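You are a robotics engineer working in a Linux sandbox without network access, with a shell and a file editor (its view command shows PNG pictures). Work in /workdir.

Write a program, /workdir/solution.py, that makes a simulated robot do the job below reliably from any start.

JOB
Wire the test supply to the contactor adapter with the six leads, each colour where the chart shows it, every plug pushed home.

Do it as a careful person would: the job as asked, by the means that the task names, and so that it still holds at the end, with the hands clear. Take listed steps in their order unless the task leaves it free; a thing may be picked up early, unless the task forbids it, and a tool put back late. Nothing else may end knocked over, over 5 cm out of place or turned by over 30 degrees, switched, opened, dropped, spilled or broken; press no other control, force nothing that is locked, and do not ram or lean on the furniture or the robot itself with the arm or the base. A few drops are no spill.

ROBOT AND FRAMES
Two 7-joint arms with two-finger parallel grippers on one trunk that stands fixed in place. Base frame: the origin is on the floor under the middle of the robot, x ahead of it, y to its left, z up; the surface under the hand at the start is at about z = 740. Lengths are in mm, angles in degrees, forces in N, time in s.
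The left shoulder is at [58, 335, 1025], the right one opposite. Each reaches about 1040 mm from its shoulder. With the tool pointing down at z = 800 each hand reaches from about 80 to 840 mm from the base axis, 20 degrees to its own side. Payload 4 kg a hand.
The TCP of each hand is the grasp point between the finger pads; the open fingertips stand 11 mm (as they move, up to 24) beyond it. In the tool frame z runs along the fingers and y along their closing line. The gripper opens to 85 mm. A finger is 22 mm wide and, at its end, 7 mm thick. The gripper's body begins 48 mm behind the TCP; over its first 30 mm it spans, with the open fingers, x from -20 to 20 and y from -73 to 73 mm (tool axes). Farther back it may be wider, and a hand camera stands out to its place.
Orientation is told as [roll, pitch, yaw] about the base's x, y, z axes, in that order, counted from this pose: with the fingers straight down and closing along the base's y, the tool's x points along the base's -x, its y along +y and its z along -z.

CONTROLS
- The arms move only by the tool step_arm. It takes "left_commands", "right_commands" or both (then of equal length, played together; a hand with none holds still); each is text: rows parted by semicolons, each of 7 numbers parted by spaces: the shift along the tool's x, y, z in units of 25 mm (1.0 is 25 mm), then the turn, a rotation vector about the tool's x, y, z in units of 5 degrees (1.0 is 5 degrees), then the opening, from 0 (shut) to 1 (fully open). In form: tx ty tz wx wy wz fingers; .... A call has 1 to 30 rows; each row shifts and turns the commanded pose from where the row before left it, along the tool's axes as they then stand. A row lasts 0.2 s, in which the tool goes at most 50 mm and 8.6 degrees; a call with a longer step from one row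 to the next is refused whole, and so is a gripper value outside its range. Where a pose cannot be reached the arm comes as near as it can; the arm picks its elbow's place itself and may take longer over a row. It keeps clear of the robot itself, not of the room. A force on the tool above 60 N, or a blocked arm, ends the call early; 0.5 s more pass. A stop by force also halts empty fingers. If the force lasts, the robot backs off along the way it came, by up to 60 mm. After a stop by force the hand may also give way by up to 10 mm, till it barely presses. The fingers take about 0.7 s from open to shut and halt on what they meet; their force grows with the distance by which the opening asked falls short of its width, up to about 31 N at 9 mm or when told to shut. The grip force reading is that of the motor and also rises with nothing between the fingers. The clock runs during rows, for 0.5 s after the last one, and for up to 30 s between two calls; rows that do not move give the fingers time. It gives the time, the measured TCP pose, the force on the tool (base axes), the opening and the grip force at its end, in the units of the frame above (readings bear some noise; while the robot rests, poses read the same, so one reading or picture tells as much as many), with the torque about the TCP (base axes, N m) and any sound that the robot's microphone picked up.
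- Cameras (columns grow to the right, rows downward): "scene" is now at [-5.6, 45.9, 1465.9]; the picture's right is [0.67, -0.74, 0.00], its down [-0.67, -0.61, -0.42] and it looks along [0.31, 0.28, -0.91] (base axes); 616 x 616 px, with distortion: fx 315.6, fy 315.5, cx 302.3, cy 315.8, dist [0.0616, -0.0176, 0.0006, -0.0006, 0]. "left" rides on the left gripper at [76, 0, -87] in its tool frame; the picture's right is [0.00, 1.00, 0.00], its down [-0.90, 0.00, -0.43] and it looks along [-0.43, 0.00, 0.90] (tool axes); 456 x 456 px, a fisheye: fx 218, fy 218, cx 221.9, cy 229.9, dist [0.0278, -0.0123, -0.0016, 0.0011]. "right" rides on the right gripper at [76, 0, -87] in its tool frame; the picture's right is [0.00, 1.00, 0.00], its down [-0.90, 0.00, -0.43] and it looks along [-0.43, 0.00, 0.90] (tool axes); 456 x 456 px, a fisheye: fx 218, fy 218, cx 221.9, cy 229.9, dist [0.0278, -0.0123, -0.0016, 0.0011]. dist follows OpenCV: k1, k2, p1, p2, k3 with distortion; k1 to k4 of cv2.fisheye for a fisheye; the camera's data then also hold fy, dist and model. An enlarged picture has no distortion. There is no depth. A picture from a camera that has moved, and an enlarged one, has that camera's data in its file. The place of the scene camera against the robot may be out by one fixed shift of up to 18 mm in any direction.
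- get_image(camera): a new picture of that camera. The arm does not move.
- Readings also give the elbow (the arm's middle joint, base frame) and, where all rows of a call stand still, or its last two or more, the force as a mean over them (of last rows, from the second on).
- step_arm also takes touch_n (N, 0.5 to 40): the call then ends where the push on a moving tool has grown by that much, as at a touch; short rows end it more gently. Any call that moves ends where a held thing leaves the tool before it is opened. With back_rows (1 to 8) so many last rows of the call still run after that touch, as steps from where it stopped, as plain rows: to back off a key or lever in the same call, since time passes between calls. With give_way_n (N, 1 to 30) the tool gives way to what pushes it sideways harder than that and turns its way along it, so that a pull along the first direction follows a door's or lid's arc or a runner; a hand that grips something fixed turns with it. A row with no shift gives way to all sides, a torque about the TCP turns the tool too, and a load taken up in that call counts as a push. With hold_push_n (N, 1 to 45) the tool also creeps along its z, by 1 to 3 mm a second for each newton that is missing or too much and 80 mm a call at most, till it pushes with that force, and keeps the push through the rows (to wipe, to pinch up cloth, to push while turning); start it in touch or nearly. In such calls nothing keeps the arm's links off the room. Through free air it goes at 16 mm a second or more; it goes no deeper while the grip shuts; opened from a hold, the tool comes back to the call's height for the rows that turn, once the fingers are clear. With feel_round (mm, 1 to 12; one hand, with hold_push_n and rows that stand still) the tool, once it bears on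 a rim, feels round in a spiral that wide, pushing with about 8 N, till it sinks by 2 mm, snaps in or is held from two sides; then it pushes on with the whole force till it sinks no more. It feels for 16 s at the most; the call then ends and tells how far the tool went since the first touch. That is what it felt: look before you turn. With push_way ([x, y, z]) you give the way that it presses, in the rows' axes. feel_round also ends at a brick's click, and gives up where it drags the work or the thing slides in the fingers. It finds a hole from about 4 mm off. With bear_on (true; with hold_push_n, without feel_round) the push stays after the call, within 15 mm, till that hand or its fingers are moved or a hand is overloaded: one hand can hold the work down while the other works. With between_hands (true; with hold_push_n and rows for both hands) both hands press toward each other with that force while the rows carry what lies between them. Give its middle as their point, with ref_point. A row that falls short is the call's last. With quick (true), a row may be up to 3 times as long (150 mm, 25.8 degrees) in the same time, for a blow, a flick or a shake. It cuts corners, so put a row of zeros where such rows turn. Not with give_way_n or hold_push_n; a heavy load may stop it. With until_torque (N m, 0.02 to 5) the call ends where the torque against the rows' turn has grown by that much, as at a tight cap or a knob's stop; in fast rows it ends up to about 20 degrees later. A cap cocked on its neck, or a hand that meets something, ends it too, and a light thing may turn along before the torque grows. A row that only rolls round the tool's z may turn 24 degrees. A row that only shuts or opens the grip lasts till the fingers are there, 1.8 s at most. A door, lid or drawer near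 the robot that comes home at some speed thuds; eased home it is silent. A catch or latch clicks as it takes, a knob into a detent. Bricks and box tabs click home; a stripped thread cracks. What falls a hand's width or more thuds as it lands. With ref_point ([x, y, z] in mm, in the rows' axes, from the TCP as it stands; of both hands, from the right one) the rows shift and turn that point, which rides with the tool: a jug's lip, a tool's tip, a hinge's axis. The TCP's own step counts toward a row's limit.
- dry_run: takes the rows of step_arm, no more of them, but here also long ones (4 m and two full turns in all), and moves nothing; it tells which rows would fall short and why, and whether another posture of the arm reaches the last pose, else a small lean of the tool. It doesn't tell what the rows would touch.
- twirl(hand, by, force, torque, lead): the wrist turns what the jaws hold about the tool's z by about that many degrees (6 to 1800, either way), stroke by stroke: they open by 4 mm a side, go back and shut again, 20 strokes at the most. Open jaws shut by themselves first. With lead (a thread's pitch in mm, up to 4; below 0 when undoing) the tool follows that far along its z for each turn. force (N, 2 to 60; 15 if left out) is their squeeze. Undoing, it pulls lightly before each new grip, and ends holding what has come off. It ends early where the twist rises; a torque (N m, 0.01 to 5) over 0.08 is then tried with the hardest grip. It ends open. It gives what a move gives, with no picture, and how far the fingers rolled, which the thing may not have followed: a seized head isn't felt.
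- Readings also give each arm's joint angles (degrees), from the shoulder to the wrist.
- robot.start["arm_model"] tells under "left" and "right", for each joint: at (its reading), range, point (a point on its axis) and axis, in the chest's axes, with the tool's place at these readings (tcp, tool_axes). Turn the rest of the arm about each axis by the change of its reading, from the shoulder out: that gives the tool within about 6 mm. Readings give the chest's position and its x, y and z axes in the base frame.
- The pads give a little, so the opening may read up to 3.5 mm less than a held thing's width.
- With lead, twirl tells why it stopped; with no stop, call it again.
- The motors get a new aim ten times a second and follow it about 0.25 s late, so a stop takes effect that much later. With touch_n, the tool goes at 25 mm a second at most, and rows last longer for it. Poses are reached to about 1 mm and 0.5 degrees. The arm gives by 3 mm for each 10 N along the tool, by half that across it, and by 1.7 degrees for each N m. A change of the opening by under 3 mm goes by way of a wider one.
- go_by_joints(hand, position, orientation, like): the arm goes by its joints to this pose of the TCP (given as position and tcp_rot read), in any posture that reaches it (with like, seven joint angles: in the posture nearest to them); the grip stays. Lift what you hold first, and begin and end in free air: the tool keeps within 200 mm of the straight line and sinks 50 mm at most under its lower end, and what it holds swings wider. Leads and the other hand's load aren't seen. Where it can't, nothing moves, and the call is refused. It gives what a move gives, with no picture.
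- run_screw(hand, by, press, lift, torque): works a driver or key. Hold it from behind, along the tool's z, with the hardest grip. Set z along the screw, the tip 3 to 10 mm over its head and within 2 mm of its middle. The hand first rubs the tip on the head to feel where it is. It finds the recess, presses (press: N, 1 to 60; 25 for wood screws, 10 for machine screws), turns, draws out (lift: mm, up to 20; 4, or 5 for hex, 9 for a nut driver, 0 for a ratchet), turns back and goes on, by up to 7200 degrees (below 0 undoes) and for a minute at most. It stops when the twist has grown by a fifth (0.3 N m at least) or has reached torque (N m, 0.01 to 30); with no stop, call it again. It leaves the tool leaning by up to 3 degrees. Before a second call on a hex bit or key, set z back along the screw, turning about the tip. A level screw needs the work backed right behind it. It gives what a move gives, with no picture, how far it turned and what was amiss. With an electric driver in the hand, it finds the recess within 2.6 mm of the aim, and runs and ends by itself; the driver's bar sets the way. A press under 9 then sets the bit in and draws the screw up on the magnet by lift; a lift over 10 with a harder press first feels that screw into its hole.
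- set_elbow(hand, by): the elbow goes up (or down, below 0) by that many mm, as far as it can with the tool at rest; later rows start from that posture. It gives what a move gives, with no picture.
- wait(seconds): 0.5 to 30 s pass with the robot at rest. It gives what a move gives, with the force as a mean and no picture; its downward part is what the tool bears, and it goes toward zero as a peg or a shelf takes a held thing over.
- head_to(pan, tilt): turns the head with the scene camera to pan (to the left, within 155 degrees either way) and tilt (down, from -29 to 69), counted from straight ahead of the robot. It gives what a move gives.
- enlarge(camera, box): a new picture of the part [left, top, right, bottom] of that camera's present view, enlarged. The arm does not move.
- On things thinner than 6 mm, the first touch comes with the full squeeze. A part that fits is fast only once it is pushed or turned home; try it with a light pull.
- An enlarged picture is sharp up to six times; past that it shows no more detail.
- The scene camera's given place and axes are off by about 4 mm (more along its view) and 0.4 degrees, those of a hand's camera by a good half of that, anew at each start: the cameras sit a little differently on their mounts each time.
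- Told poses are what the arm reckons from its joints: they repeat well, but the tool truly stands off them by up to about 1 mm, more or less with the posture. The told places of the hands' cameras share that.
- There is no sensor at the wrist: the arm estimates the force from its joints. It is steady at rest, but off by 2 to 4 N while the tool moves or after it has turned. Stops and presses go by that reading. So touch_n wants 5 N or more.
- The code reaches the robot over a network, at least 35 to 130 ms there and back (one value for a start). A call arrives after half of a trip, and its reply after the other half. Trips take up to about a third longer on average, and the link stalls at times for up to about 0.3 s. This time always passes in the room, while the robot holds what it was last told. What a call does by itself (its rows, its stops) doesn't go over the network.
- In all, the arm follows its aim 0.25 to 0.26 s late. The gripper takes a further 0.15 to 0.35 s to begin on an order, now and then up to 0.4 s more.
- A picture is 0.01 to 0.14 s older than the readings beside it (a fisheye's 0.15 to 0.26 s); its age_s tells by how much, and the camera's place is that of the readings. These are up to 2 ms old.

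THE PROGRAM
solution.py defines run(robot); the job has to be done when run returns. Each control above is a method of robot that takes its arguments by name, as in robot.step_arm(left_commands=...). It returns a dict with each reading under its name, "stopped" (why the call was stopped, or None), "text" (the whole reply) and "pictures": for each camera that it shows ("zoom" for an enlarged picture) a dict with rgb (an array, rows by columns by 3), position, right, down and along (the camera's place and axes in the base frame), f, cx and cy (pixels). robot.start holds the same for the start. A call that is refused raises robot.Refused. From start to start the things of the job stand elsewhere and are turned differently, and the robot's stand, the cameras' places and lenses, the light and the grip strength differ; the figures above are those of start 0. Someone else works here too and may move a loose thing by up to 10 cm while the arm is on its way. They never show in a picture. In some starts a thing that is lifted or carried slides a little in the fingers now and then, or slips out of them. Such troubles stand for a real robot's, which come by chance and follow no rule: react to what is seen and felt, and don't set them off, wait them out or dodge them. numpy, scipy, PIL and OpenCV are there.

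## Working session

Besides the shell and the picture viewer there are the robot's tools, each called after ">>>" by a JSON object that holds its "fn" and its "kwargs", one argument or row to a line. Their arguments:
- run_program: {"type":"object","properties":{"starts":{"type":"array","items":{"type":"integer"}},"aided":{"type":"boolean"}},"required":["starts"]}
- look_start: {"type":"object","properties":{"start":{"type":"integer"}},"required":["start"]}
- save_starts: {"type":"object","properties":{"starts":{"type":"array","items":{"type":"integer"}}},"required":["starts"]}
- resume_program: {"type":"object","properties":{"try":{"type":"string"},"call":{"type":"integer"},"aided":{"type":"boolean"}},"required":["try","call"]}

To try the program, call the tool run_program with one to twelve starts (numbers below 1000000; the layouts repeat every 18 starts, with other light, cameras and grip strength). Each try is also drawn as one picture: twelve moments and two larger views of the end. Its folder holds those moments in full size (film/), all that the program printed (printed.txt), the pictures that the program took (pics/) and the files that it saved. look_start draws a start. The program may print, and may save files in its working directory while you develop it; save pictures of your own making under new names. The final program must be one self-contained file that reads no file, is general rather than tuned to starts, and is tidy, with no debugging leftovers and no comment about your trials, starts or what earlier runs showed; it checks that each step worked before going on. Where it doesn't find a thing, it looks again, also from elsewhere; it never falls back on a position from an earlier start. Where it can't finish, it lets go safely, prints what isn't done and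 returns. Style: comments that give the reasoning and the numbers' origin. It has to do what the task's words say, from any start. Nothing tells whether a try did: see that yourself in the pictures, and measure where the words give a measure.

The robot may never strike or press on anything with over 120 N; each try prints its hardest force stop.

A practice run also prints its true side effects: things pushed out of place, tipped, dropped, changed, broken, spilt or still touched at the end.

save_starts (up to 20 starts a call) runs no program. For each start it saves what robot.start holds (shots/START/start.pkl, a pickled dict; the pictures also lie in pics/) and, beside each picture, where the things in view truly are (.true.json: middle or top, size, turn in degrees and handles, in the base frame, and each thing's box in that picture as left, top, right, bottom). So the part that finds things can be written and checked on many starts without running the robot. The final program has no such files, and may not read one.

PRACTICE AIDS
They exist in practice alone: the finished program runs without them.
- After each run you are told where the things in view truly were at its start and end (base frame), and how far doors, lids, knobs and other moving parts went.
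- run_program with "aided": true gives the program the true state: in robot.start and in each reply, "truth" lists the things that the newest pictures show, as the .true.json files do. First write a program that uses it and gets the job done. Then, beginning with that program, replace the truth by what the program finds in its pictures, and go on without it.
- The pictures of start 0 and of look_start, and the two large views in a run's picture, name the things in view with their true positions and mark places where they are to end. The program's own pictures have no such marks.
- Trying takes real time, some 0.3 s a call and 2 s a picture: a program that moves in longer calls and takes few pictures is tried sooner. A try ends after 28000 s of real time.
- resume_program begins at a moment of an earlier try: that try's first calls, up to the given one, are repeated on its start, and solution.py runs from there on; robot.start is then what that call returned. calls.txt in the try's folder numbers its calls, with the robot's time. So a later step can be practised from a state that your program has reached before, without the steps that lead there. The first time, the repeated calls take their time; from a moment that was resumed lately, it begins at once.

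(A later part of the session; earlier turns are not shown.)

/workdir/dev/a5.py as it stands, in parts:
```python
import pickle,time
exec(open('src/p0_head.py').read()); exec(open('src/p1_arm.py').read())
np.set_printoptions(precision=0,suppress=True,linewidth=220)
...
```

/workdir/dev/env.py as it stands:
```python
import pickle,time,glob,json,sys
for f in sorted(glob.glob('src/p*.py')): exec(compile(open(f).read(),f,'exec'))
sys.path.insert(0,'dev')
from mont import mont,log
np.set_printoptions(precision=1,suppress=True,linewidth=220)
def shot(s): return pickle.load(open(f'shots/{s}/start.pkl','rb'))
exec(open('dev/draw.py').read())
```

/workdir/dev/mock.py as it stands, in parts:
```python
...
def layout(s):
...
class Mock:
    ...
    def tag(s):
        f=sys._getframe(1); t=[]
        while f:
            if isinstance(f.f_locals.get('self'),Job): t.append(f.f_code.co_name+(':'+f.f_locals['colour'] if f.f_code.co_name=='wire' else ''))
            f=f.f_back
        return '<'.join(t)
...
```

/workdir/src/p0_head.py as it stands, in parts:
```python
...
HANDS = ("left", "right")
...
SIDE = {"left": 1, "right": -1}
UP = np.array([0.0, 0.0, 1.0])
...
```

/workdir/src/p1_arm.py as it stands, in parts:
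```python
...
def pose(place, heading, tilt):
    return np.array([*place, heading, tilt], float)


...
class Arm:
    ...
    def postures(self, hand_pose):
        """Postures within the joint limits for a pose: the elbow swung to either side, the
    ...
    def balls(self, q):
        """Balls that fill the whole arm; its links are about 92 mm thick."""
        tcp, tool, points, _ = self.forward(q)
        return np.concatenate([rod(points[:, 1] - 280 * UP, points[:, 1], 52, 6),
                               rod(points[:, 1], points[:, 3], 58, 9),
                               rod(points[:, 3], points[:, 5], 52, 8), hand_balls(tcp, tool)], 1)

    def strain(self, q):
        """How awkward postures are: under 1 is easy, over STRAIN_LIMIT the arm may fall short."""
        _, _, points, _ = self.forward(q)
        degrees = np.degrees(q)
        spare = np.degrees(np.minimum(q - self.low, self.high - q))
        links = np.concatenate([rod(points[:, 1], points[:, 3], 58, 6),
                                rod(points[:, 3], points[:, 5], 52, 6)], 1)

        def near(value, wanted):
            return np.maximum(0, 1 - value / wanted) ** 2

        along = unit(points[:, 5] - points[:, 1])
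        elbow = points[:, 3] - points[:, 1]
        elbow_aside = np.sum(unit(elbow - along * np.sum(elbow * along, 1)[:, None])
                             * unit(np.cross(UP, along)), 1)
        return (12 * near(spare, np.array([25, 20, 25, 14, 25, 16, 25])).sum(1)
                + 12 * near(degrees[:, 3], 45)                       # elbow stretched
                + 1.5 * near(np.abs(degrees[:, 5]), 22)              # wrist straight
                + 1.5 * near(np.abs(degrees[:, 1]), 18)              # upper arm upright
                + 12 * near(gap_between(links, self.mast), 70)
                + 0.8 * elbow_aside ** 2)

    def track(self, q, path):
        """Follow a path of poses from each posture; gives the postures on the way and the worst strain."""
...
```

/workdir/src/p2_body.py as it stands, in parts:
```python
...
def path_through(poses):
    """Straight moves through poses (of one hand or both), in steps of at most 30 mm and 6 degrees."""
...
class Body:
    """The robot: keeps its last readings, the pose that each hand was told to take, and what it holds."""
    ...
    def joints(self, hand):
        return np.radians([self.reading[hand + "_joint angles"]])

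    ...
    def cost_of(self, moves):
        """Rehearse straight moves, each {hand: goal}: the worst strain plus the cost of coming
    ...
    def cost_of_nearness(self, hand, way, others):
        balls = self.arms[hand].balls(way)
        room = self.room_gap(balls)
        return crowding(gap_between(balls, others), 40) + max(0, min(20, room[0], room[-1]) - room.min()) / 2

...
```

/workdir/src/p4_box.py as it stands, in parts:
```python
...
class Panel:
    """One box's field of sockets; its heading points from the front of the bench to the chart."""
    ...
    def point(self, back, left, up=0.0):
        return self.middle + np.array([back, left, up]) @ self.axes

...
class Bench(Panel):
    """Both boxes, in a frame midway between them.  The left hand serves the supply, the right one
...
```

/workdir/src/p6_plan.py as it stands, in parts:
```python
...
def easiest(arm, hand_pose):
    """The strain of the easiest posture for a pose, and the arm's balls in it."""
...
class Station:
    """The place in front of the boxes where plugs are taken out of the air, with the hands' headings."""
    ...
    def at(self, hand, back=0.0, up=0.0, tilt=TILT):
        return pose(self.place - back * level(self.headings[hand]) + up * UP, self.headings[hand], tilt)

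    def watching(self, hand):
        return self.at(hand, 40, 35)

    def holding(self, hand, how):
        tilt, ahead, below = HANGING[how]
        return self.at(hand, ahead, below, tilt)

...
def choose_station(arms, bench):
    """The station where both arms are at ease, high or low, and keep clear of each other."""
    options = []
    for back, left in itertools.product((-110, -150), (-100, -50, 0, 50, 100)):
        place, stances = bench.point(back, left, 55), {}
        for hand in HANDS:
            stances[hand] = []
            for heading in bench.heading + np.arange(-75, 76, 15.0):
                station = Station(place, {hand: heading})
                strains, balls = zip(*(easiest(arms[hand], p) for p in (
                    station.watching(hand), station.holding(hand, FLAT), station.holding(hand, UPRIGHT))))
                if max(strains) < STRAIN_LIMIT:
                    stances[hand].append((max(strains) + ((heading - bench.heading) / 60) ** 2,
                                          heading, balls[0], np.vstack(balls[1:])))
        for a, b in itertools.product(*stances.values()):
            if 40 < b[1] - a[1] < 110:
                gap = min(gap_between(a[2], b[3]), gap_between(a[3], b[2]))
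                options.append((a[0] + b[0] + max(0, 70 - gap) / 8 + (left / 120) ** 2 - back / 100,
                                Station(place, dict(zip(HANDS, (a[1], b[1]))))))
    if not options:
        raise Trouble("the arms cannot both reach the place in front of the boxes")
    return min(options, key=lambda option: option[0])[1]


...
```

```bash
        """Bring an empty hand to a pose; by way of a place above it if there is no direct way."""
        body = self.body
        try:
            body.reach(hand, goal, then, later)
        except NoWay:
            halfway = change_between(goal, self.rests[hand]) / 2
            vias = [goal + halfway * [1, 1, 1, 0, 1], shifted(goal, 120 * UP), goal + halfway, self.rests[hand]]
            costs = [body.choose_posture(hand, via, [goal, *then], (), 150)[1] for via in vias]
            via = vias[np.argmin(costs)]
            body.reach(hand, via, [goal, *then] if min(costs) < STRAIN_LIMIT else (), later)
            body.reach(hand, goal, then, later)

    def move_both(self, *moves):
        """Straight moves of the hands with the lead between them.  An arm whose posture does not
        suit them changes it first, with its hand in place."""
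        body = self.body
        if body.cost_of(moves) >= STRAIN_LIMIT:
            for hand in HANDS:
                body.reach(hand, body.aim[hand], [goals[hand] for goals in moves if hand in goals], stray=40)
            if body.cost_of(moves) >= STRAIN_LIMIT + 4:
                raise NoWay("the arms would come too near each other")
        for goals in moves:
            body.glide(goals, ease=0.5)

    # Poses at the sockets

    def over_socket(self, hand, colour, up, back=0.0, tilt=TILT):
        """The pose that holds an upright plug's tip `up` over its socket."""
        socket, panel = self.socket_of(hand, colour), self.bench.panels[hand]
        heading = panel.heading + self.approaches.best(socket, self.filled)[1]
        return pose(panel.sockets[socket[1]] + (GRIP_AT + up) * UP - back * level(heading), heading, tilt)

    def spread(self, hand, colour):
        """Over the boxes, above the cables that are in, with the hands 210 mm apart.  The plugs lean
        toward the chart, so that the cable falls that way and leaves the sockets in front free."""
        over = {h: self.over_socket(h, colour, 125, 35, 15) for h in HANDS}
        missing = max(0, 210 - np.linalg.norm(over["left"][:3] - over["right"][:3]))
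        return shifted(over[hand], SIDE[hand] * missing / 2 * self.bench.axes[1])

    def route(self, hand, colour, how):
        """The poses that lie ahead of a hand once it holds a plug so and the other hand has one too."""
        station = self.station
        swapped = station.at(hand) if how == FLAT else station.holding(hand, UPRIGHT)
        return [station.abreast(hand), swapped, station.abreast(hand), self.spread(hand, colour),
                self.over_socket(hand, colour, 35), self.over_socket(hand, colour, -25)]

    # Taking up a lead

    def lift_off(self, hand, free_plug):
        """The pose that holds a flat plug with the cable nearly taut, straight over the other's tip."""
        place = self.station.holding(hand, FLAT)
        return shifted(place, free_plug.at(0) * [1, 1, 0] + (free_plug.middle[2] - 20) * UP - self.station.place)

    def lifting(self, hand, colour, free_plug):
        start = self.lift_off(hand, free_plug)
        return [start, shifted(start, 90 * UP), self.station.holding(hand, FLAT), *self.route(hand, colour, FLAT)]

    def choose_plug(self, plugs, hands):
        """The hand and plug for the easiest pick, with its pose and the lead's other plug."""
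        options = []
        for hand, (plug, other) in itertools.product(hands, zip(plugs, plugs[::-1])):
            grip, gap = lying_grip(plug, self.body.room_gap)
            arm = self.body.arms[hand]
            strain = max(easiest(arm, p)[0] for p in (grip, shifted(grip, 130 * UP), self.lift_off(hand, other)))
            own_side = SIDE[hand] * (plug.middle - self.station.place) @ self.bench.axes[1]
            options.append((strain + 12 * plug.clutter + (max(0, 16 - gap) / 5) ** 2 - own_side / 150,
                            gap, hand, plug, grip, other))
        _, gap, *choice = min(options, key=lambda option: option[0])
        if gap < -4:
            raise Trouble("there is no room for the hand beside the plugs")
        return choice

    def pick_up(self, colour):
        """Take a lead off the table by one plug and let the other hang at the station."""
        body = self.body
        self.rest(*HANDS)
        self.lying[colour] = self.find_lead(colour)
        hand, plug, grip, other = self.choose_plug(self.lying[colour], HANDS)
        body.opening[hand] = AJAR
        # The lead may be moved meanwhile, so the hand looks twice on its way down.
        for height, reach in ((130, 140), (45, 75)):
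            self.travel(hand, shifted(grip, height * UP), [grip],
                        [shifted(grip, 110 * UP), *self.lifting(hand, colour, other)])
            plugs = find_lying_plugs(body.zoom(hand, plug.middle, reach), colour, plug.middle, reach,
                                     TABLE_Z if plug.middle[2] < SOCKET_Z else SOCKET_Z)
            if height == 45:
                other = next((p for p in plugs if not p.covers(plug.middle)), other)
                plugs = [p for p in plugs if p.covers(plug.middle) and p.axis @ plug.axis > 0.9]
            if not plugs:
                raise Trouble(f"the {colour} plug is not where it was seen")
            _, plug, grip, second = self.choose_plug(plugs, [hand])
            other = other if second is plug else second
        body.count_from_here(hand)
        body.glide({hand: shifted(grip, 16 * UP)}, 0.4)
        if not body.glide({hand: grip}, 0.8, touch_n=8) and body.pose(hand)[2] > grip[2] + 3.5:
            raise Trouble(f"the fingers met something beside the {colour} plug")
        body.grip(hand, FLAT)
        body.nudge(hand, 110 * UP, 1.0, ease=0.5)
        start, free, holding, *ahead = self.lifting(hand, colour, other)
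        body.reach(hand, start, [free, holding], ahead, stray=70)
        body.glide({hand: free}, 3.6)            # at 25 mm/s the plug stands up and leaves the table without a swing
        body.glide({hand: holding}, 3.2, ease=1)

    def pull_out(self, hand, colour):
        """Take a seated plug out again, so that its partner can hang at the station."""
        body, socket = self.body, self.socket_of(hand, colour)
        self.rest(*HANDS)
        body.opening[hand] = AJAR
        seat = self.over_socket(hand, colour, -PIN)
        self.travel(hand, self.over_socket(hand, colour, 70, 70), [seat],
                    [self.station.holding(hand, UPRIGHT), *self.route(hand, colour, UPRIGHT)[2:]])
        self.sight_panel(hand)
        body.glide({hand: self.over_socket(hand, colour, 15, 30)}, 0.8)
        expected = self.bench.panels[hand].sockets[socket[1]] + (BODY_MIDDLE - PIN) * UP
        plug, merit = find_hanging_plug(body.zoom(hand, expected, 55), colour, expected, 15)
        self.filled.discard(socket)
        if merit < 0.35:
            raise Trouble(f"the {colour} plug is no longer in the {BOX[hand]}")
        body.count_from_here(hand)
        body.glide({hand: pose(plug.at(GRIP_AT), *seat[3:])}, 0.8)
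        body.grip(hand, UPRIGHT)
        body.nudge(hand, 50 * UP, 1.2, rest=2)
        self.sight_held(hand, colour, fresh=True)

    def raise_lead(self, hand):
        """Bring the only hand that holds the lead to where the free plug hangs at the station."""
        body, goal = self.body, self.station.holding(hand, self.body.holds[hand])
        if np.abs(change_between(body.aim[hand], goal)).max() < 4:
            return
        self.rest(OTHER[hand])
        # Slowly, and feeling for a snag: the free plug may lie among the seated ones.
        high = shifted(goal, 60 * UP)
        body.reach(hand, body.aim[hand], [high, goal], stray=40)
        if not body.glide({hand: high}, 5, touch_n=9):
            self.put_down(hand)
            raise Trouble("the lead snagged as it was raised")
        body.glide({hand: goal}, 2.2, ease=1)

    def put_down(self, hand):
        """Lay the lead on the table at the station and let go."""
        body = self.body
        if OTHER[hand] in body.holds:
            body.let_go(OTHER[hand])
        self.rest(OTHER[hand])
        low = self.station.at(hand, 60, TABLE_Z + 42 - self.station.place[2], 0)
        body.reach(hand, shifted(low, 170 * UP), [low], stray=60)
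        body.glide({hand: low}, 1.5, ease=0.5)
        body.let_go(hand, 40)
        body.nudge(hand, 130 * UP, 1.0)

    # Taking a plug out of the air

    def sight_hanging(self, hand, colour, expected, reach):
        """Where to grip the hanging plug, or None."""
        for wider in (reach, 85):
            middle = expected + (BODY_MIDDLE - GRIP_AT) * UP
            plug, merit = find_hanging_plug(self.body.zoom(hand, middle, wider + 32), colour, middle, wider)
            if merit > 0.38:
                return plug.at(GRIP_AT)
        return None

    def sight_held(self, hand, colour, fresh=False):
        """The plug in a hand as its camera sees it now, and that picture."""
        tcp, axes = self.body.tool(hand)
        if fresh:
            self.in_hand[hand] = Plug(GRIP + (BODY_MIDDLE - GRIP_AT) * UP @ axes, UP @ axes)
        expected = Plug(tcp + axes @ self.in_hand[hand].middle, axes @ (self.in_hand[hand].axis * [1, 0, 1]))
        view = self.body.zoom(hand, expected.at(24), 47)
        plug, merit = find_held_plug(view, colour, expected)
        if merit < 0.25:
            plug = expected
        self.in_hand[hand] = Plug((plug.middle - tcp) @ axes, plug.axis @ axes)
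        return plug, view

    def check_grip(self, hand):
        """An upright plug must sit well in the pads and stand out far enough to go home."""
        plug, axes = self.in_hand[hand], tool_axes(pose((0, 0, 0), 0, TILT))
        ahead, _, above = axes @ (plug.at(GRIP_AT) - GRIP)
        if not (-11 < ahead < 8 and -7 < above < 6 and abs((axes @ plug.axis)[0]) < np.sin(np.radians(14))):
            self.body.holds[hand] = ASKEW

    def catch(self, hand, colour):
        """Take the plug that hangs in front of, or between, a hand's open fingers."""
        body, seen = self.body, []
        for _ in range(8):
            expected = np.mean(seen[-4:], 0) if seen else self.station.place
            place = self.sight_hanging(hand, colour, expected, 25 if seen else 40)
            if place is None:
                self.put_down(OTHER[hand])
                raise Trouble(f"the free {colour} plug does not hang at the station")
            if seen and np.linalg.norm(place - body.pose(hand)[:3]) < 3.5:
                break
            seen.append(place)           # a swinging plug is awaited in the middle of its swing
            body.count_from_here(hand)
            body.glide({hand: pose(np.mean(seen[-4:], 0), self.station.headings[hand], TILT)}, 0.6, ease=0.5, rest=1)
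        body.grip(hand, UPRIGHT)
        self.sight_held(hand, colour, fresh=True)
        self.check_grip(hand)

    def catch_free_plug(self, colour):
        (holder,) = self.body.holds
        hand = OTHER[holder]
        self.raise_lead(holder)
        self.body.set_fingers(hand, 55)
        self.travel(hand, self.station.watching(hand), [self.station.at(hand)], self.route(hand, colour, UPRIGHT))
        self.catch(hand, colour)

    def take_anew(self, hand, colour):
        """Let a hand's plug hang from the other hand, and take it again upright."""
        body, station, other = self.body, self.station, OTHER[hand]
        moves = [{h: station.abreast(h) for h in HANDS}] if body.aim[hand][2] > body.aim[other][2] - 200 else []
        # A flat plug lies across the hand: its cable end has to come under the other hand.
        self.move_both(*moves, {other: station.holding(other, body.holds[other]),
                                hand: station.at(hand, 14 * (body.holds[hand] == FLAT))})
        body.let_go(hand, 36)
        self.catch(hand, colour)

    # Plugging in

    def sight_panel(self, hand):
        """Correct a panel's place with its hand's camera."""
        panel = self.bench.panels[hand]
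        view = self.body.zoom(hand, panel.middle, 85)
        free = 6 - sum(owner == hand for owner, _ in self.filled)
        panel, rings = fit_panel(view, panel, 19)
        if rings < 0.5 * free:
            raise Trouble(f"the {BOX[hand]}'s sockets are not where they were seen")
        self.bench.panels[hand] = panel

    def line_up(self, hand, colour):
        """Bring the plug upright with its tip 4 mm over the socket; gives the tip's height."""
        body, index = self.body, self.socket_of(hand, colour)[1]
        for look in range(4):
            plug, view = self.sight_held(hand, colour)
            self.check_grip(hand)
            if body.holds[hand] != UPRIGHT:
                raise Trouble(f"the {colour} plug slid in the {hand} hand")
            panel, rings = fit_panel(view, self.bench.panels[hand], 3)
            if look and rings > 0.6:
                self.bench.panels[hand] = panel
            goal = body.pose(hand)
            lean = np.degrees(np.arcsin(plug.axis @ level(goal[3])))
            if abs(lean) > 4:            # a picture gives the lean to about 2.5 degrees
                goal[4] = np.clip(goal[4] + lean, TILT - 8, TILT + 8)
            tip = tcp_of(goal) + tool_axes(goal) @ self.in_hand[hand].at(0)
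            miss = self.bench.panels[hand].sockets[index] + 4 * UP - tip
            goal = shifted(goal, miss)
            body.count_from_here(hand)
            body.glide({hand: goal}, 0.2 + np.linalg.norm(miss) / 70, rest=1)
            if np.linalg.norm(miss) < 2:
                break
        return 4 + body.pose(hand)[2] - goal[2]

    def press(self, hand, depth):
        """Tell the hand to go down, then take the load off; tells whether a plug snapped home.

        The leaning hand gives by 0.55 mm for each newton, so going 10 mm too far presses with 18 N.
        """
        body, before = self.body, len(self.body.sounds)
        slack = body.aim[hand][2] - body.pose(hand)[2]
        body.nudge(hand, -depth * UP, depth / 20)
        body.nudge(hand, (body.pose(hand)[2] + slack - body.aim[hand][2]) * UP)
        return any("snap" in sound for sound in body.sounds[before:])

    def plug_in(self, hand, colour):
        body = self.body
        for _ in range(3):
            height = self.line_up(hand, colour)
            rim, before = body.pose(hand)[2] - height, len(body.sounds)

            def depth():
                return rim - body.pose(hand)[2]

            def home():
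                return any("snap" in sound for sound in body.sounds[before:])

            # The first 8 mm take 3 N; a pin that missed the hole stays on the rim.
            self.press(hand, height + 6)
            if depth() < 2.8:
                body.play({hand: np.zeros((3, 6))}, hold_push_n=14, feel_round=4,
                          push_way=(-UP @ body.told[hand][1]).tolist())
                body.count_from_here(hand)
                body.check_holds()
            if depth() >= 2.8:
                break
            body.nudge(hand, 10 * UP, rest=1)
        else:
            raise Trouble(f"the {colour} plug did not enter the {BOX[hand]}")
        for attempt in range(4):
            if attempt and not home():
                # A plug held askew stops short; set free, it stands up straight in its socket.
                body.let_go(hand)
                body.grip(hand, UPRIGHT)
            if not home():
                self.press(hand, np.clip(PIN - depth(), 0, PIN) + 10 + attempt)      # the last 6 mm take 10 N
        if not home():
            raise Trouble(f"the {colour} plug did not snap home in the {BOX[hand]}")
        body.let_go(hand)
        self.filled.add(self.socket_of(hand, colour))
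        body.nudge(hand, -45 * tool_axes(body.aim[hand])[:, 2], 0.6)

    def connect(self, colour):
        """Seat the two upright plugs, one after the other."""
        body = self.body
        moves = [{hand: self.spread(hand, colour) for hand in HANDS}]
        if abs(body.aim["left"][2] - body.aim["right"][2]) > 200:
            moves.insert(0, {hand: self.station.abreast(hand) for hand in HANDS})
        self.move_both(*moves)
        for hand in HANDS[::-1]:
            self.sight_panel(hand)
            body.reach(hand, self.over_socket(hand, colour, 35), [self.over_socket(hand, colour, -25)], stray=30)
            self.plug_in(hand, colour)
            self.rest(hand)

    def wire(self, colour):
        """Take one lead from wherever it is to both its sockets, going back a step after a mishap."""
        body, mishaps = self.body, 0
        for _ in range(40):
            seated = [hand for hand in HANDS if self.socket_of(hand, colour) in self.filled]
            unready = [hand for hand, how in body.holds.items() if how != UPRIGHT]
            try:
                if len(seated) == 2:
                    return
                if seated and body.holds:
                    self.lay_aside(OTHER[seated[0]])
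                elif seated:
                    self.pull_out(seated[0], colour)
                elif not body.holds:
                    self.pick_up(colour)
                elif len(body.holds) == 1:
                    self.catch_free_plug(colour)
                elif unready:
                    self.take_anew(min(unready, key=lambda hand: body.aim[hand][2]), colour)
                else:
                    self.connect(colour)
            except Trouble as trouble:
                print(f"{colour} lead: {trouble}")
                mishaps += 1
                if mishaps == 10:
                    break
        raise Trouble(f"the {colour} lead could not be wired")


EOF
python3 - <<'EOF'
s=open('/workdir/src/p6_plan.py').read()
s=s.replace('''FLAT, UPRIGHT = "flat", "upright"      # a plug as taken off the table, or ready for a socket''','''# How a hand holds a plug: as taken off the table, ready for a socket, or meant so but badly.
FLAT, UPRIGHT, ASKEW = "flat", "upright", "askew"''')
s=s.replace("UPRIGHT: (10.0, 70.0, 290.0)}","UPRIGHT: (10.0, 70.0, 290.0), ASKEW: (10.0, 70.0, 290.0)}")
open('/workdir/src/p6_plan.py','w').write(s)
EOF
cat > dev/mock.py <<'EOF'
"""kinematic mock: runs Job with stubbed vision on the saved layouts"""
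exec(open('dev/env.py').read())
import os
def layout(s):
    f=f'tmp/layout{s}.pkl'
    if not os.path.exists(f):
        st=shot(s); T={}
        for cam in('scene','left','right'):
            t=json.load(open(f'shots/{s}/pics/000_{cam}.true.json')); t=t if isinstance(t,list) else t.get('things',t)
            for x in t: T[(x['name'],tuple(x.get('centre',[0])))]=x
        PM={0:((540,433),(546,272)),3:((531,381),(541,222)),14:((525,69),(531,-84)),16:((558,66),(558,-87)),11:((624,69),(639,-81)),13:((638,74),(639,-79)),1:((753,63),(640,-46)),2:((753,-66),(645,-185)),4:((750,-75),(640,-186)),5:((711,-102),(602,-223)),7:((717,-108),(615,-228)),8:((756,-81),(645,-192)),9:((708,-39),(588,-140)),10:((729,-48),(615,-144)),12:((722,-183),(612,-292)),17:((762,-142),(641,-248))}
        if s not in PM:
            c=spot_panels(View(st['pictures']['scene'])); a=c[0]; b=min(c[1:],key=lambda p:abs(np.linalg.norm(p.middle-a.middle)-155)+3*abs(a.local(p.middle)[0]))
            PM[s]=sorted([a.middle[:2],b.middle[:2]],key=lambda m:-m[1]); print(s,PM[s])
        u=0 if s in(0,3,11,13,14,16) else -45
        pan=[([*m,785.],u) for m in PM[s]]
        plugs={c:[(np.array(x['centre'])-2*level(x['yaw']+90.),-level(x['yaw']+90.)) for x in T.values() if x['name']==c+' plug'] for c in COLOURS}
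        for c in COLOURS:
            if len(plugs[c])<2:
                m=np.array([x['centre'] for x in T.values() if x['name']==c+' lead'][0]); m[2]=746.5
                plugs[c]=[(m+105*level(float(u))+k*level(u+90.),-level(float(u))) for k in(22,-22)]
        pickle.dump((pan,plugs),open(f,'wb'))
    return pickle.load(open(f,'rb'))
class Mock:
    class Refused(Exception): pass
    def __init__(s,n):
        s.start=shot(n); s.r=dict(s.start); chest=np.array(s.start['chest position'])
        s.arms={h:Arm(s.start['arm_model'][h],chest) for h in HANDS}; s.q={h:np.radians([s.start[h+'_joint angles']]) for h in HANDS}
        s.cmd={h:toolof({'state':s.start},h) for h in HANDS}; s.t=0; s.w={h:85. for h in HANDS}; s.worst={}; s.job=None; s.nj=0; s.pics=0; s.ev=[]; s.hook=None
        for h in HANDS: s.q[h]=s.arms[h].follow(s.q[h],s.p5(*s.cmd[h]),8)[0]
    def p5(s,tcp,ax):
        hd=heading_of(ax[:,1])-90; return pose(tcp+ax@GRIP,hd,np.degrees(np.arctan2(ax[:,2]@level(hd),-ax[2,2])))
    def tag(s):
        f=sys._getframe(1); t=[]
        while f:
            if isinstance(f.f_locals.get('self'),Job): t.append(f.f_code.co_name+(':'+f.f_locals['colour'] if f.f_code.co_name=='wire' else ''))
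            f=f.f_back
        return '<'.join(t)
    def audit(s,hands):
        B={h:s.arms[h].balls(s.q[h])[0] for h in HANDS}; vals={'arms':gap_between(*B.values())}; tag=s.tag()
        for h in hands:
            vals['-strain']=min(vals.get('-strain',0),-s.arms[h].strain(s.q[h])[0]); vals['mast']=min(vals.get('mast',999),gap_between(B[h],s.arms[h].mast))
            if s.job and s.job.bench and not tag.startswith(('press','plug_in','pull_out')) and s.cmd[h][0][2]>780: vals['room']=min(vals.get('room',999),s.job.bench.gap(B[h],s.job.filled))
        if s.job and len(s.job.body.holds)==2: vals['-span']=-np.linalg.norm(s.p5(*s.cmd['left'])[:3]-s.p5(*s.cmd['right'])[:3])
        for k,v in vals.items():
            if v<s.worst.get(k,(1e9,))[0]: s.worst[k]=(round(float(v),1),tag)
    def reply(s,text='',stopped=None):
        r=dict(s.r,text=text,stopped=stopped,time=s.t)
        for h in HANDS:
            r[h+'_position']=s.cmd[h][0].tolist(); r[h+'_tcp_rot']=Rotation.from_matrix(s.cmd[h][1]@FINGERS_DOWN).as_euler('xyz',degrees=True).tolist()
            r[h+'_joint angles']=np.degrees(s.q[h][0]).tolist(); r[h+'_gripper_width']=s.w[h]
        return r
    def step_arm(s,**kw):
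        rows={h:np.array([[float(v) for v in r.split()] for r in kw[h+'_commands'].split(';')]) for h in HANDS if h+'_commands' in kw}; text=''
        n=len(next(iter(rows.values()))); assert n<=30
        for i in range(n):
            for h,R in rows.items():
                assert np.linalg.norm(R[i,:3])*25<=50 and np.linalg.norm(R[i,3:6])*5<=8.6
                p,a=s.cmd[h]; s.cmd[h]=(p+a@R[i,:3]*25,a@Rotation.from_rotvec(R[i,3:6]*5,degrees=True).as_matrix())
                s.w[h]=R[i,6]*85 if R[i,6]>0 else (13. if s.w[h]>1 else 0.)
                mid=s.p5(p,a); mid=mid+change_between(mid,s.p5(*s.cmd[h]))/2
                s.q[h],_=s.arms[h].follow(s.q[h],mid,2); s.q[h],short=s.arms[h].follow(s.q[h],s.p5(*s.cmd[h]),4)
                if short[0]>3: s.ev.append('SHORT '+s.tag())
            if any(np.abs(R[i,:6]).max()>0 for R in rows.values()): s.audit(rows)
            s.t+=.2
            if s.hook and s.hook(s): s.t+=.6; return s.reply('','stopped: slip')
        s.t+=.6
        if s.tag().startswith('press') and any(s.p5(*s.cmd[h])[2]<785+27 for h in rows): text='heard: snap'
        return s.reply(text)
    def go_by_joints(s,hand,position,orientation,like):
        q1=np.radians([like]); q0=s.q[hand]; s.nj+=1; s.t+=.7+np.degrees(np.abs(q1-q0).max())/20
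        if s.job.body.holds.get(hand): s.ev.append(f'joints-holding {np.degrees(np.abs(q1-q0).max()):.0f} '+s.tag())
        for q in np.linspace(q0,q1,15):
            s.q[hand]=q; t,a=s.arms[hand].forward(q)[:2]; s.cmd[hand]=(t[0],a[0]); s.audit([hand])
        s.cmd[hand]=(np.array(position),Rotation.from_euler('xyz',orientation,degrees=True).as_matrix()@FINGERS_DOWN)
        return s.reply()
    def wait(s,seconds): s.t+=seconds; return s.reply()
    def head_to(s,**k): return s.reply()
    def get_image(s,camera): s.pics+=1; return {'pictures':{camera:s.start['pictures'][camera]}}
    def enlarge(s,camera,box): s.pics+=1; return {'pictures':{'zoom':s.start['pictures'][camera]}}
def play(n,hook=None,jitter=0):
    pan,plugs=layout(n); G=globals(); rng=np.random.default_rng(jitter); d=np.r_[rng.uniform(-15,15,2),0]*(jitter>0)
    pan=[(np.array(m)+d,u) for m,u in pan]
    G['spot_panels']=lambda v:[Panel(*pan[0])]; G['find_panels']=lambda v,n:[Panel(*p) for p in pan]
    G['read_chart']=lambda v,b:{'left':['brown','black','grey','blue','green','red'],'right':['brown','grey','black','green','blue','red']}
    def lying(v,c,near,reach,height=740):
        P=[Plug(p[0]+d,p[1]) for p in plugs[c] if np.abs(p[0]-near)[:2].max()<reach]
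        for p in P: p.clutter=rng.uniform(0,.1)*(jitter>0)
        return P
    G['find_lying_plugs']=lying; G['find_hanging_plug']=lambda v,c,e,r:(Plug(e,UP),.7); G['find_held_plug']=lambda v,c,e:(e,.6); G['fit_panel']=lambda v,p,r:(p,6); G['mount_error']=lambda *a:np.zeros(3)
    m=Mock(n); m.hook=hook; j=Job(m); m.job=j; t0=time.time(); order=()
    try:
        j.survey(); order=j.approaches.order(j.wiring)
        for c in order: j.wire(c)
    except Trouble as e: print('  FAIL',e)
    print(n,f'{time.time()-t0:.0f}s cpu, sim {m.t:.0f}, joints {m.nj}, pics {m.pics}',' '.join(c[:4] for c in order),j.bench.local(j.station.place)[:2],[round(h-j.bench.heading) for h in j.station.headings.values()])
    print('    ',m.worst); 
    if m.ev: print('    ',list(dict.fromkeys(m.ev))[:8])
    return j,m
if __name__=='__main__':
    for n in eval(sys.argv[1]): layout(n)
    for n in eval(sys.argv[1]): play(n,jitter=int(sys.argv[2]) if len(sys.argv)>2 else 0); sys.stdout.flush()
EOF
export OMP_NUM_THREADS=1; (timeout 550 python3 dev/mock.py "[14,0]" > tmp/m1.txt 2>&1 &  timeout 550 python3 dev/mock.py "[12,1]" > tmp/m2.txt 2>&1; wait); cat tmp/m1.txt tmp/m2.txt | uniq -c | cut -c1-420
```

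```text
      1 14 16s cpu, sim 549, joints 25, pics 95 blac grey brow gree blue red [-110.   -0.] [15, 75]
      1      {'arms': (27.8, 'travel<catch_free_plug<wire:brown'), '-strain': (-4.8, 'catch<catch_free_plug<wire:brown'), 'mast': (25.7, 'catch<catch_free_plug<wire:brown'), 'room': (-47.2, 'rest<connect<wire:red'), '-span': (-328.6, 'move_both<take_anew<wire:black')}
      1      ['joints-holding 42 move_both<take_anew<wire:black', 'joints-holding 69 move_both<connect<wire:black', 'joints-holding 68 pick_up<wire:brown', 'joints-holding 56 connect<wire:brown']
     10 black lead: the right arm has no free way to its goal
      1   FAIL the black lead could not be wired
      1 0 4s cpu, sim 60, joints 4, pics 12 blac brow grey red gree blue [-150. -100.] [-75, 30]
      1      {'arms': (111.8, 'move_both<take_anew<wire:black'), '-strain': (-1.5, 'move_both<take_anew<wire:black'), 'mast': (63.7, 'pick_up<wire:black'), 'room': (-47.2, 'catch<take_anew<wire:black'), '-span': (-299.5, 'move_both<take_anew<wire:black')}
      1      ['joints-holding 151 pick_up<wire:black']
     10 black lead: the left arm has no free way to its goal
      1   FAIL the black lead could not be wired
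      1 12 4s cpu, sim 64, joints 4, pics 12 blac grey brow red gree blue [-150.    0.] [-15, 30]
      1      {'arms': (54.0, 'move_both<take_anew<wire:black'), '-strain': (-1.5, 'move_both<take_anew<wire:black'), 'mast': (147.0, 'move_both<take_anew<wire:black'), 'room': (-47.1, 'rest<pick_up<wire:black'), '-span': (-320.5, 'move_both<take_anew<wire:black')}
      1      ['joints-holding 166 pick_up<wire:black', 'joints-holding 43 move_both<take_anew<wire:black']
     10 grey lead: the right arm has no free way to its goal
      1   FAIL the grey lead could not be wired
      1 1 9s cpu, sim 169, joints 12, pics 23 blac grey brow red gree blue [-110. -100.] [-15, 30]
      1      {'arms': (6.6, 'move_both<take_anew<wire:black'), '-strain': (-3.7, 'travel<catch_free_plug<wire:grey'), 'mast': (31.5, 'travel<catch_free_plug<wire:grey'), 'room': (-47.0, 'rest<pick_up<wire:black'), '-span': (-313.6, 'move_both<take_anew<wire:black')}
      1      ['joints-holding 156 pick_up<wire:black', 'joints-holding 15 move_both<take_anew<wire:black', 'joints-holding 40 connect<wire:black', 'joints-holding 143 pick_up<wire:grey']
```

```bash
cd /workdir && cat > dev/a9.py <<'EOF'
__name__='x'; exec(open('dev/mock.py').read())
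for n in eval(sys.argv[1]):
    m=Mock(n); pan,_=layout(n); B=Bench([Panel(*p) for p in pan]); H=np.arange(-90,91,15.)
    a=m.arms['left']
    if n==14: print(np.degrees(a.low),np.degrees(a.high),a.upper,a.fore,a.hand)
    print(n,H)
    for h in HANDS:
        for name,pl in (('st-110',B.point(-110,0,55)),('st-110 side',B.point(-110,-100*SIDE[h],55))):
            S=[Station(pl,{h:B.heading+x}) for x in H]
            for k,f in (('watch',lambda s:s.watching(h)),('flat',lambda s:s.holding(h,FLAT)),('upr',lambda s:s.holding(h,UPRIGHT))):
                print(f'{h:5} {name:12}{k:6}',np.minimum([easiest(m.arms[h],f(s))[0] for s in S],99))
        print(f'{h:5} front socket      ',np.minimum([easiest(m.arms[h],pose(B.panels[h].sockets[4]+26*UP,B.heading+x,40))[0] for x in H],99))
EOF
python3 dev/a9.py "[14,0]"
```

```text
[-175. -126. -175.    2. -175. -117. -175.] [175. 126. 175. 145. 175. 117. 175.] 420.7127443611528 314.36886980173176 309.49999507639086
14 [-90. -75. -60. -45. -30. -15.   0.  15.  30.  45.  60.  75.  90.]
left  st-110      watch  [0.  0.  2.6 5.9 3.3 0.  0.  0.  0.  0.  0.  0.  3.8]
left  st-110      flat   [ 0.1  0.2  0.2  0.2  0.2  0.7  1.7  0.5  0.4  3.2 99.  99.  99. ]
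left  st-110      upr    [ 0.   0.1  0.1  0.3  0.1  0.1  0.1  0.   0.   0.   2.1  9.9 99. ]
left  st-110 side watch  [ 0.   0.   0.   0.   0.   0.   0.   0.   0.   0.   1.3 99.  99. ]
left  st-110 side flat   [ 0.1  0.2  0.2  0.2  0.2  0.6  0.4  0.4  5.9 99.  99.  99.  99. ]
left  st-110 side upr    [ 0.   0.   0.3  0.3  0.   0.   0.   0.   3.1 99.  99.  99.  99. ]
left  front socket       [0.  0.  0.  0.  0.4 0.  0.  0.  0.  0.  0.  0.  0. ]
right st-110      watch  [1.2 0.  0.  0.  0.  0.  0.  0.4 5.5 8.  3.6 0.  0. ]
right st-110      flat   [99.  99.  99.   2.4  0.3  0.5  1.8  0.5  0.2  0.2  0.2  0.2  0.1]
right st-110      upr    [99.   6.1  1.   0.   0.   0.   0.1  0.1  0.2  0.3  0.2  0.1  0.1]
right st-110 side watch  [99.  99.   0.1  0.   0.   0.   0.   0.   0.   0.   0.   0.   0. ]
right st-110 side flat   [99.  99.  99.  99.   3.1  0.4  0.5  0.8  0.2  0.2  0.2  0.2  0.1]
right st-110 side upr    [99.  99.  99.  12.2  1.1  0.   0.   0.   0.   0.3  0.3  0.   0. ]
right front socket       [0.  0.  0.  0.  0.  0.  0.  0.  0.5 0.  0.  0.  0. ]
0 [-90. -75. -60. -45. -30. -15.   0.  15.  30.  45.  60.  75.  90.]
left  st-110      watch  [ 0.   0.   0.   1.5 99.  99.  99.  99.  99.   4.8  0.   0.   0. ]
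left  st-110      flat   [0.1 0.1 0.2 0.2 0.1 0.  0.2 0.  0.  0.1 0.2 0.1 0. ]
left  st-110      upr    [0.1 0.2 0.2 0.2 0.2 0.2 0.3 0.1 0.2 0.2 0.2 0.2 0.1]
left  st-110 side watch  [ 0.   0.   0.9 99.  99.  99.  99.  99.   3.5  0.   0.   0.   0. ]
left  st-110 side flat   [0.1 0.2 0.2 0.1 0.  0.2 0.  0.  0.2 0.2 0.1 0.  2.1]
left  st-110 side upr    [0.1 0.2 0.2 0.2 0.2 0.2 0.2 0.2 0.2 0.2 0.2 0.1 0. ]
left  front socket       [0.  0.  0.  0.  0.  1.  5.5 7.3 3.7 0.1 0.  0.  0. ]
right st-110      watch  [99.  99.  99.  99.  99.  99.   1.2  0.1  0.   0.   0.1  0.   0. ]
right st-110      flat   [99.  99.  99.  99.  99.  99.  99.  99.   2.3  0.2  0.2  0.1  1.3]
right st-110      upr    [99. 99. 99. 99. 99. 99. 99. 99. 99. 99. 99. 99. 99.]
right st-110 side watch  [99.  99.  99.  99.  99.  99.  99.  99.   0.2  0.   0.   0.   0. ]
right st-110 side flat   [99. 99. 99. 99. 99. 99. 99. 99. 99. 99. 99. 99. 99.]
right st-110 side upr    [99. 99. 99. 99. 99. 99. 99. 99. 99. 99. 99. 99. 99.]
right front socket       [99.  99.  99.  99.  99.   1.4  0.   0.   0.   0.1  0.1  0.   0. ]
```

```bash
cd /workdir && python3 - <<'EOF'
s=open('src/p2_body.py').read()
s=s.replace("room = self.room_gap(balls)","room = self.room_gap(balls[:, 6:])                    # the first six are the shoulder's fixed post")
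open('src/p2_body.py','w').write(s)
s=open('src/p6_plan.py').read()
s=s.replace("self.at(hand, 40, 35)","self.at(hand, 32, 35)").replace("bench.point(back, left, 55)","bench.point(back, left, 27)")
s=s.replace("(10.0, 70.0, 290.0)","(18.0, 68.0, 286.0)")
open('src/p6_plan.py','w').write(s)
s=open('src/p1_arm.py').read()
s=s.replace("[25, 20, 25, 14, 25, 16, 25]","[25, 20, 25, 11, 25, 16, 25]")
open('src/p1_arm.py','w').write(s)
s=open('dev/mock.py').read()
s=s.replace("def play(n,",'''_reach=Body.reach
def reach_dbg(self,hand,goal,then=(),later=(),stray=150.):
    try: return _reach(self,hand,goal,then,later,stray)
    except NoWay:
        arm=self.arms[hand]; q=arm.postures(goal); own=[float(easiest(arm,p)[0]) for p in [goal,*then]]
        tr=arm.track(q,path_through([goal,*then]))[1].min() if len(q) else None
        self.robot.ev.append(f"NOWAY {self.robot.tag()} {hand} from {self.aim[hand]} to {goal} q{np.degrees(self.joints(hand))[0].round()} static {np.array(own)} tracked {tr} straight {self.cost_of([{hand:goal}]):.1f} strain {arm.track(self.joints(hand),path_through([self.aim[hand],goal]))[1]}"); raise
Body.reach=reach_dbg
def play(n,''').replace("print('    ',list(dict.fromkeys(m.ev))[:8])","E=list(dict.fromkeys(m.ev)); print('    ',[e[15:] for e in E if e[0]=='j']); [print('    ',e) for e in [e for e in E if e[0]!='j'][:4]]")
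open('dev/mock.py','w').write(s)
EOF
cat > dev/mocks.sh <<'EOF'
#!/bin/bash
cd /workdir; export OMP_NUM_THREADS=1 OPENBLAS_NUM_THREADS=1
(timeout 570 python3 dev/mock.py "list($1)[::2]" $2 > tmp/m1.txt 2>&1 &  timeout 570 python3 dev/mock.py "list($1)[1::2]" $2 > tmp/m2.txt 2>&1; wait); cat tmp/m1.txt tmp/m2.txt | uniq | sed 's/<wire//g; s/catch_free_plug/cfp/g; s/move_both/mb/g' | tr -d "'" | cut -c1-360
EOF
chmod +x dev/mocks.sh; dev/mocks.sh "[14,0,12,1]"
```

```text
red lead: the left arm has no free way to its goal
  FAIL the red lead could not be wired
14 20s cpu, sim 496, joints 26, pics 83 blac grey brow gree blue red [-110.  -50.] [-60, 0]
     {arms: (0.5, press<plug_in<connect:black), -strain: (-8.4, plug_in<connect:blue), mast: (12.5, plug_in<connect:blue), room: (-47.2, pick_up:red), -span: (-313.6, mb<take_anew:grey)}
     [159 pick_up:black, 76 connect:black, 76 mb<take_anew:grey, 45 mb<connect:grey, 103 pick_up:brown, 76 connect:brown, 138 pick_up:green, 127 pick_up:blue]
     NOWAY travel<cfp:grey right from [ 378.9 -447.5 1170.     0.    10. ] to [386.  -57.5 847.    0.   40. ] q[  70.   17.  121.   87.  -22.   95. -132.] static [0. 0.] tracked 0.0005606311661134841 straight 109.1 strain [54.6]
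     NOWAY pick_up:red left from [ 379.2  245.9  861.5 -207.     0. ] to [ 350.3  255.1 1031.   -60.    30. ] q[ -34.   38.  -72.  121. -134.  -56.  144.] static [0.1 0.1 0.2] tracked 0.3000784117739975 straight 137.0 strain [137.]
     NOWAY raise_lead<cfp:red left from [ 379.2  245.9  861.5 -207.     0. ] to [ 379.2  245.9  861.5 -207.     0. ] q[ -34.   38.  -72.  121. -134.  -56.  144.] static [0.  0.2 0.2] tracked 1.3098926860112627 straight 0.3 strain [0.3]
black lead: the left arm has no free way to its goal
  FAIL the black lead could not be wired
12 4s cpu, sim 65, joints 4, pics 12 blac grey brow red gree blue [-110.    0.] [-15, 30]
     {arms: (54.1, mb<take_anew:black), -strain: (-1.5, mb<take_anew:black), mast: (148.4, mb<take_anew:black), room: (-47.1, rest<pick_up:black), -span: (-335.7, mb<take_anew:black)}
     [166 pick_up:black, 51 mb<take_anew:black]
     NOWAY mb<connect:black left from [ 555.2 -100.8 1098.   -60.    18. ] to [ 555.2 -100.8 1098.   -60.    18. ] q[ 52.  39.  37.  46. 148. -85.  34.] static [0.1 0.  inf] tracked 545.3144944077643 straight 0.2 strain [0.2]
black lead: the right arm has no free way to its goal
  FAIL the black lead could not be wired
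0 5s cpu, sim 62, joints 4, pics 12 blac brow grey red gree blue [-110.  -50.] [-60, 45]
     {arms: (111.8, mb<take_anew:black), -strain: (-1.4, rest<survey), mast: (76.9, travel<pick_up:black), room: (-47.2, catch<take_anew:black), -span: (-295.1, mb<take_anew:black)}
     [175 pick_up:black]
     NOWAY mb<connect:black right from [433.  302.5 812.   45.   40. ] to [433.  302.5 812.   45.   40. ] q[ 46.  56. -33.  86.  95.  34.  87.] static [ 0.  0. inf] tracked 321.6247621950241 straight 0.2 strain [0.2]
brown lead: the left arm has no free way to its goal
  FAIL the brown lead could not be wired
1 9s cpu, sim 257, joints 13, pics 41 blac grey brow red gree blue [-110.  -50.] [-30, 30]
     {arms: (1.6, rest<connect:grey), -strain: (-4.0, travel<cfp:grey), mast: (28.5, travel<cfp:grey), room: (-47.0, rest<pick_up:black), -span: (-292.7, mb<take_anew:black)}
     [156 pick_up:black, 142 pick_up:grey, 170 pick_up:brown]
     NOWAY mb<connect:brown left from [ 565.8  116.6 1098.   -75.    18. ] to [ 565.8  116.6 1098.   -75.    18. ] q[  26.   26.   22.   65.  -26.   84. -110.] static [ 0.  0. inf] tracked 76.7298420686094 straight 0.0 strain [0.]
```

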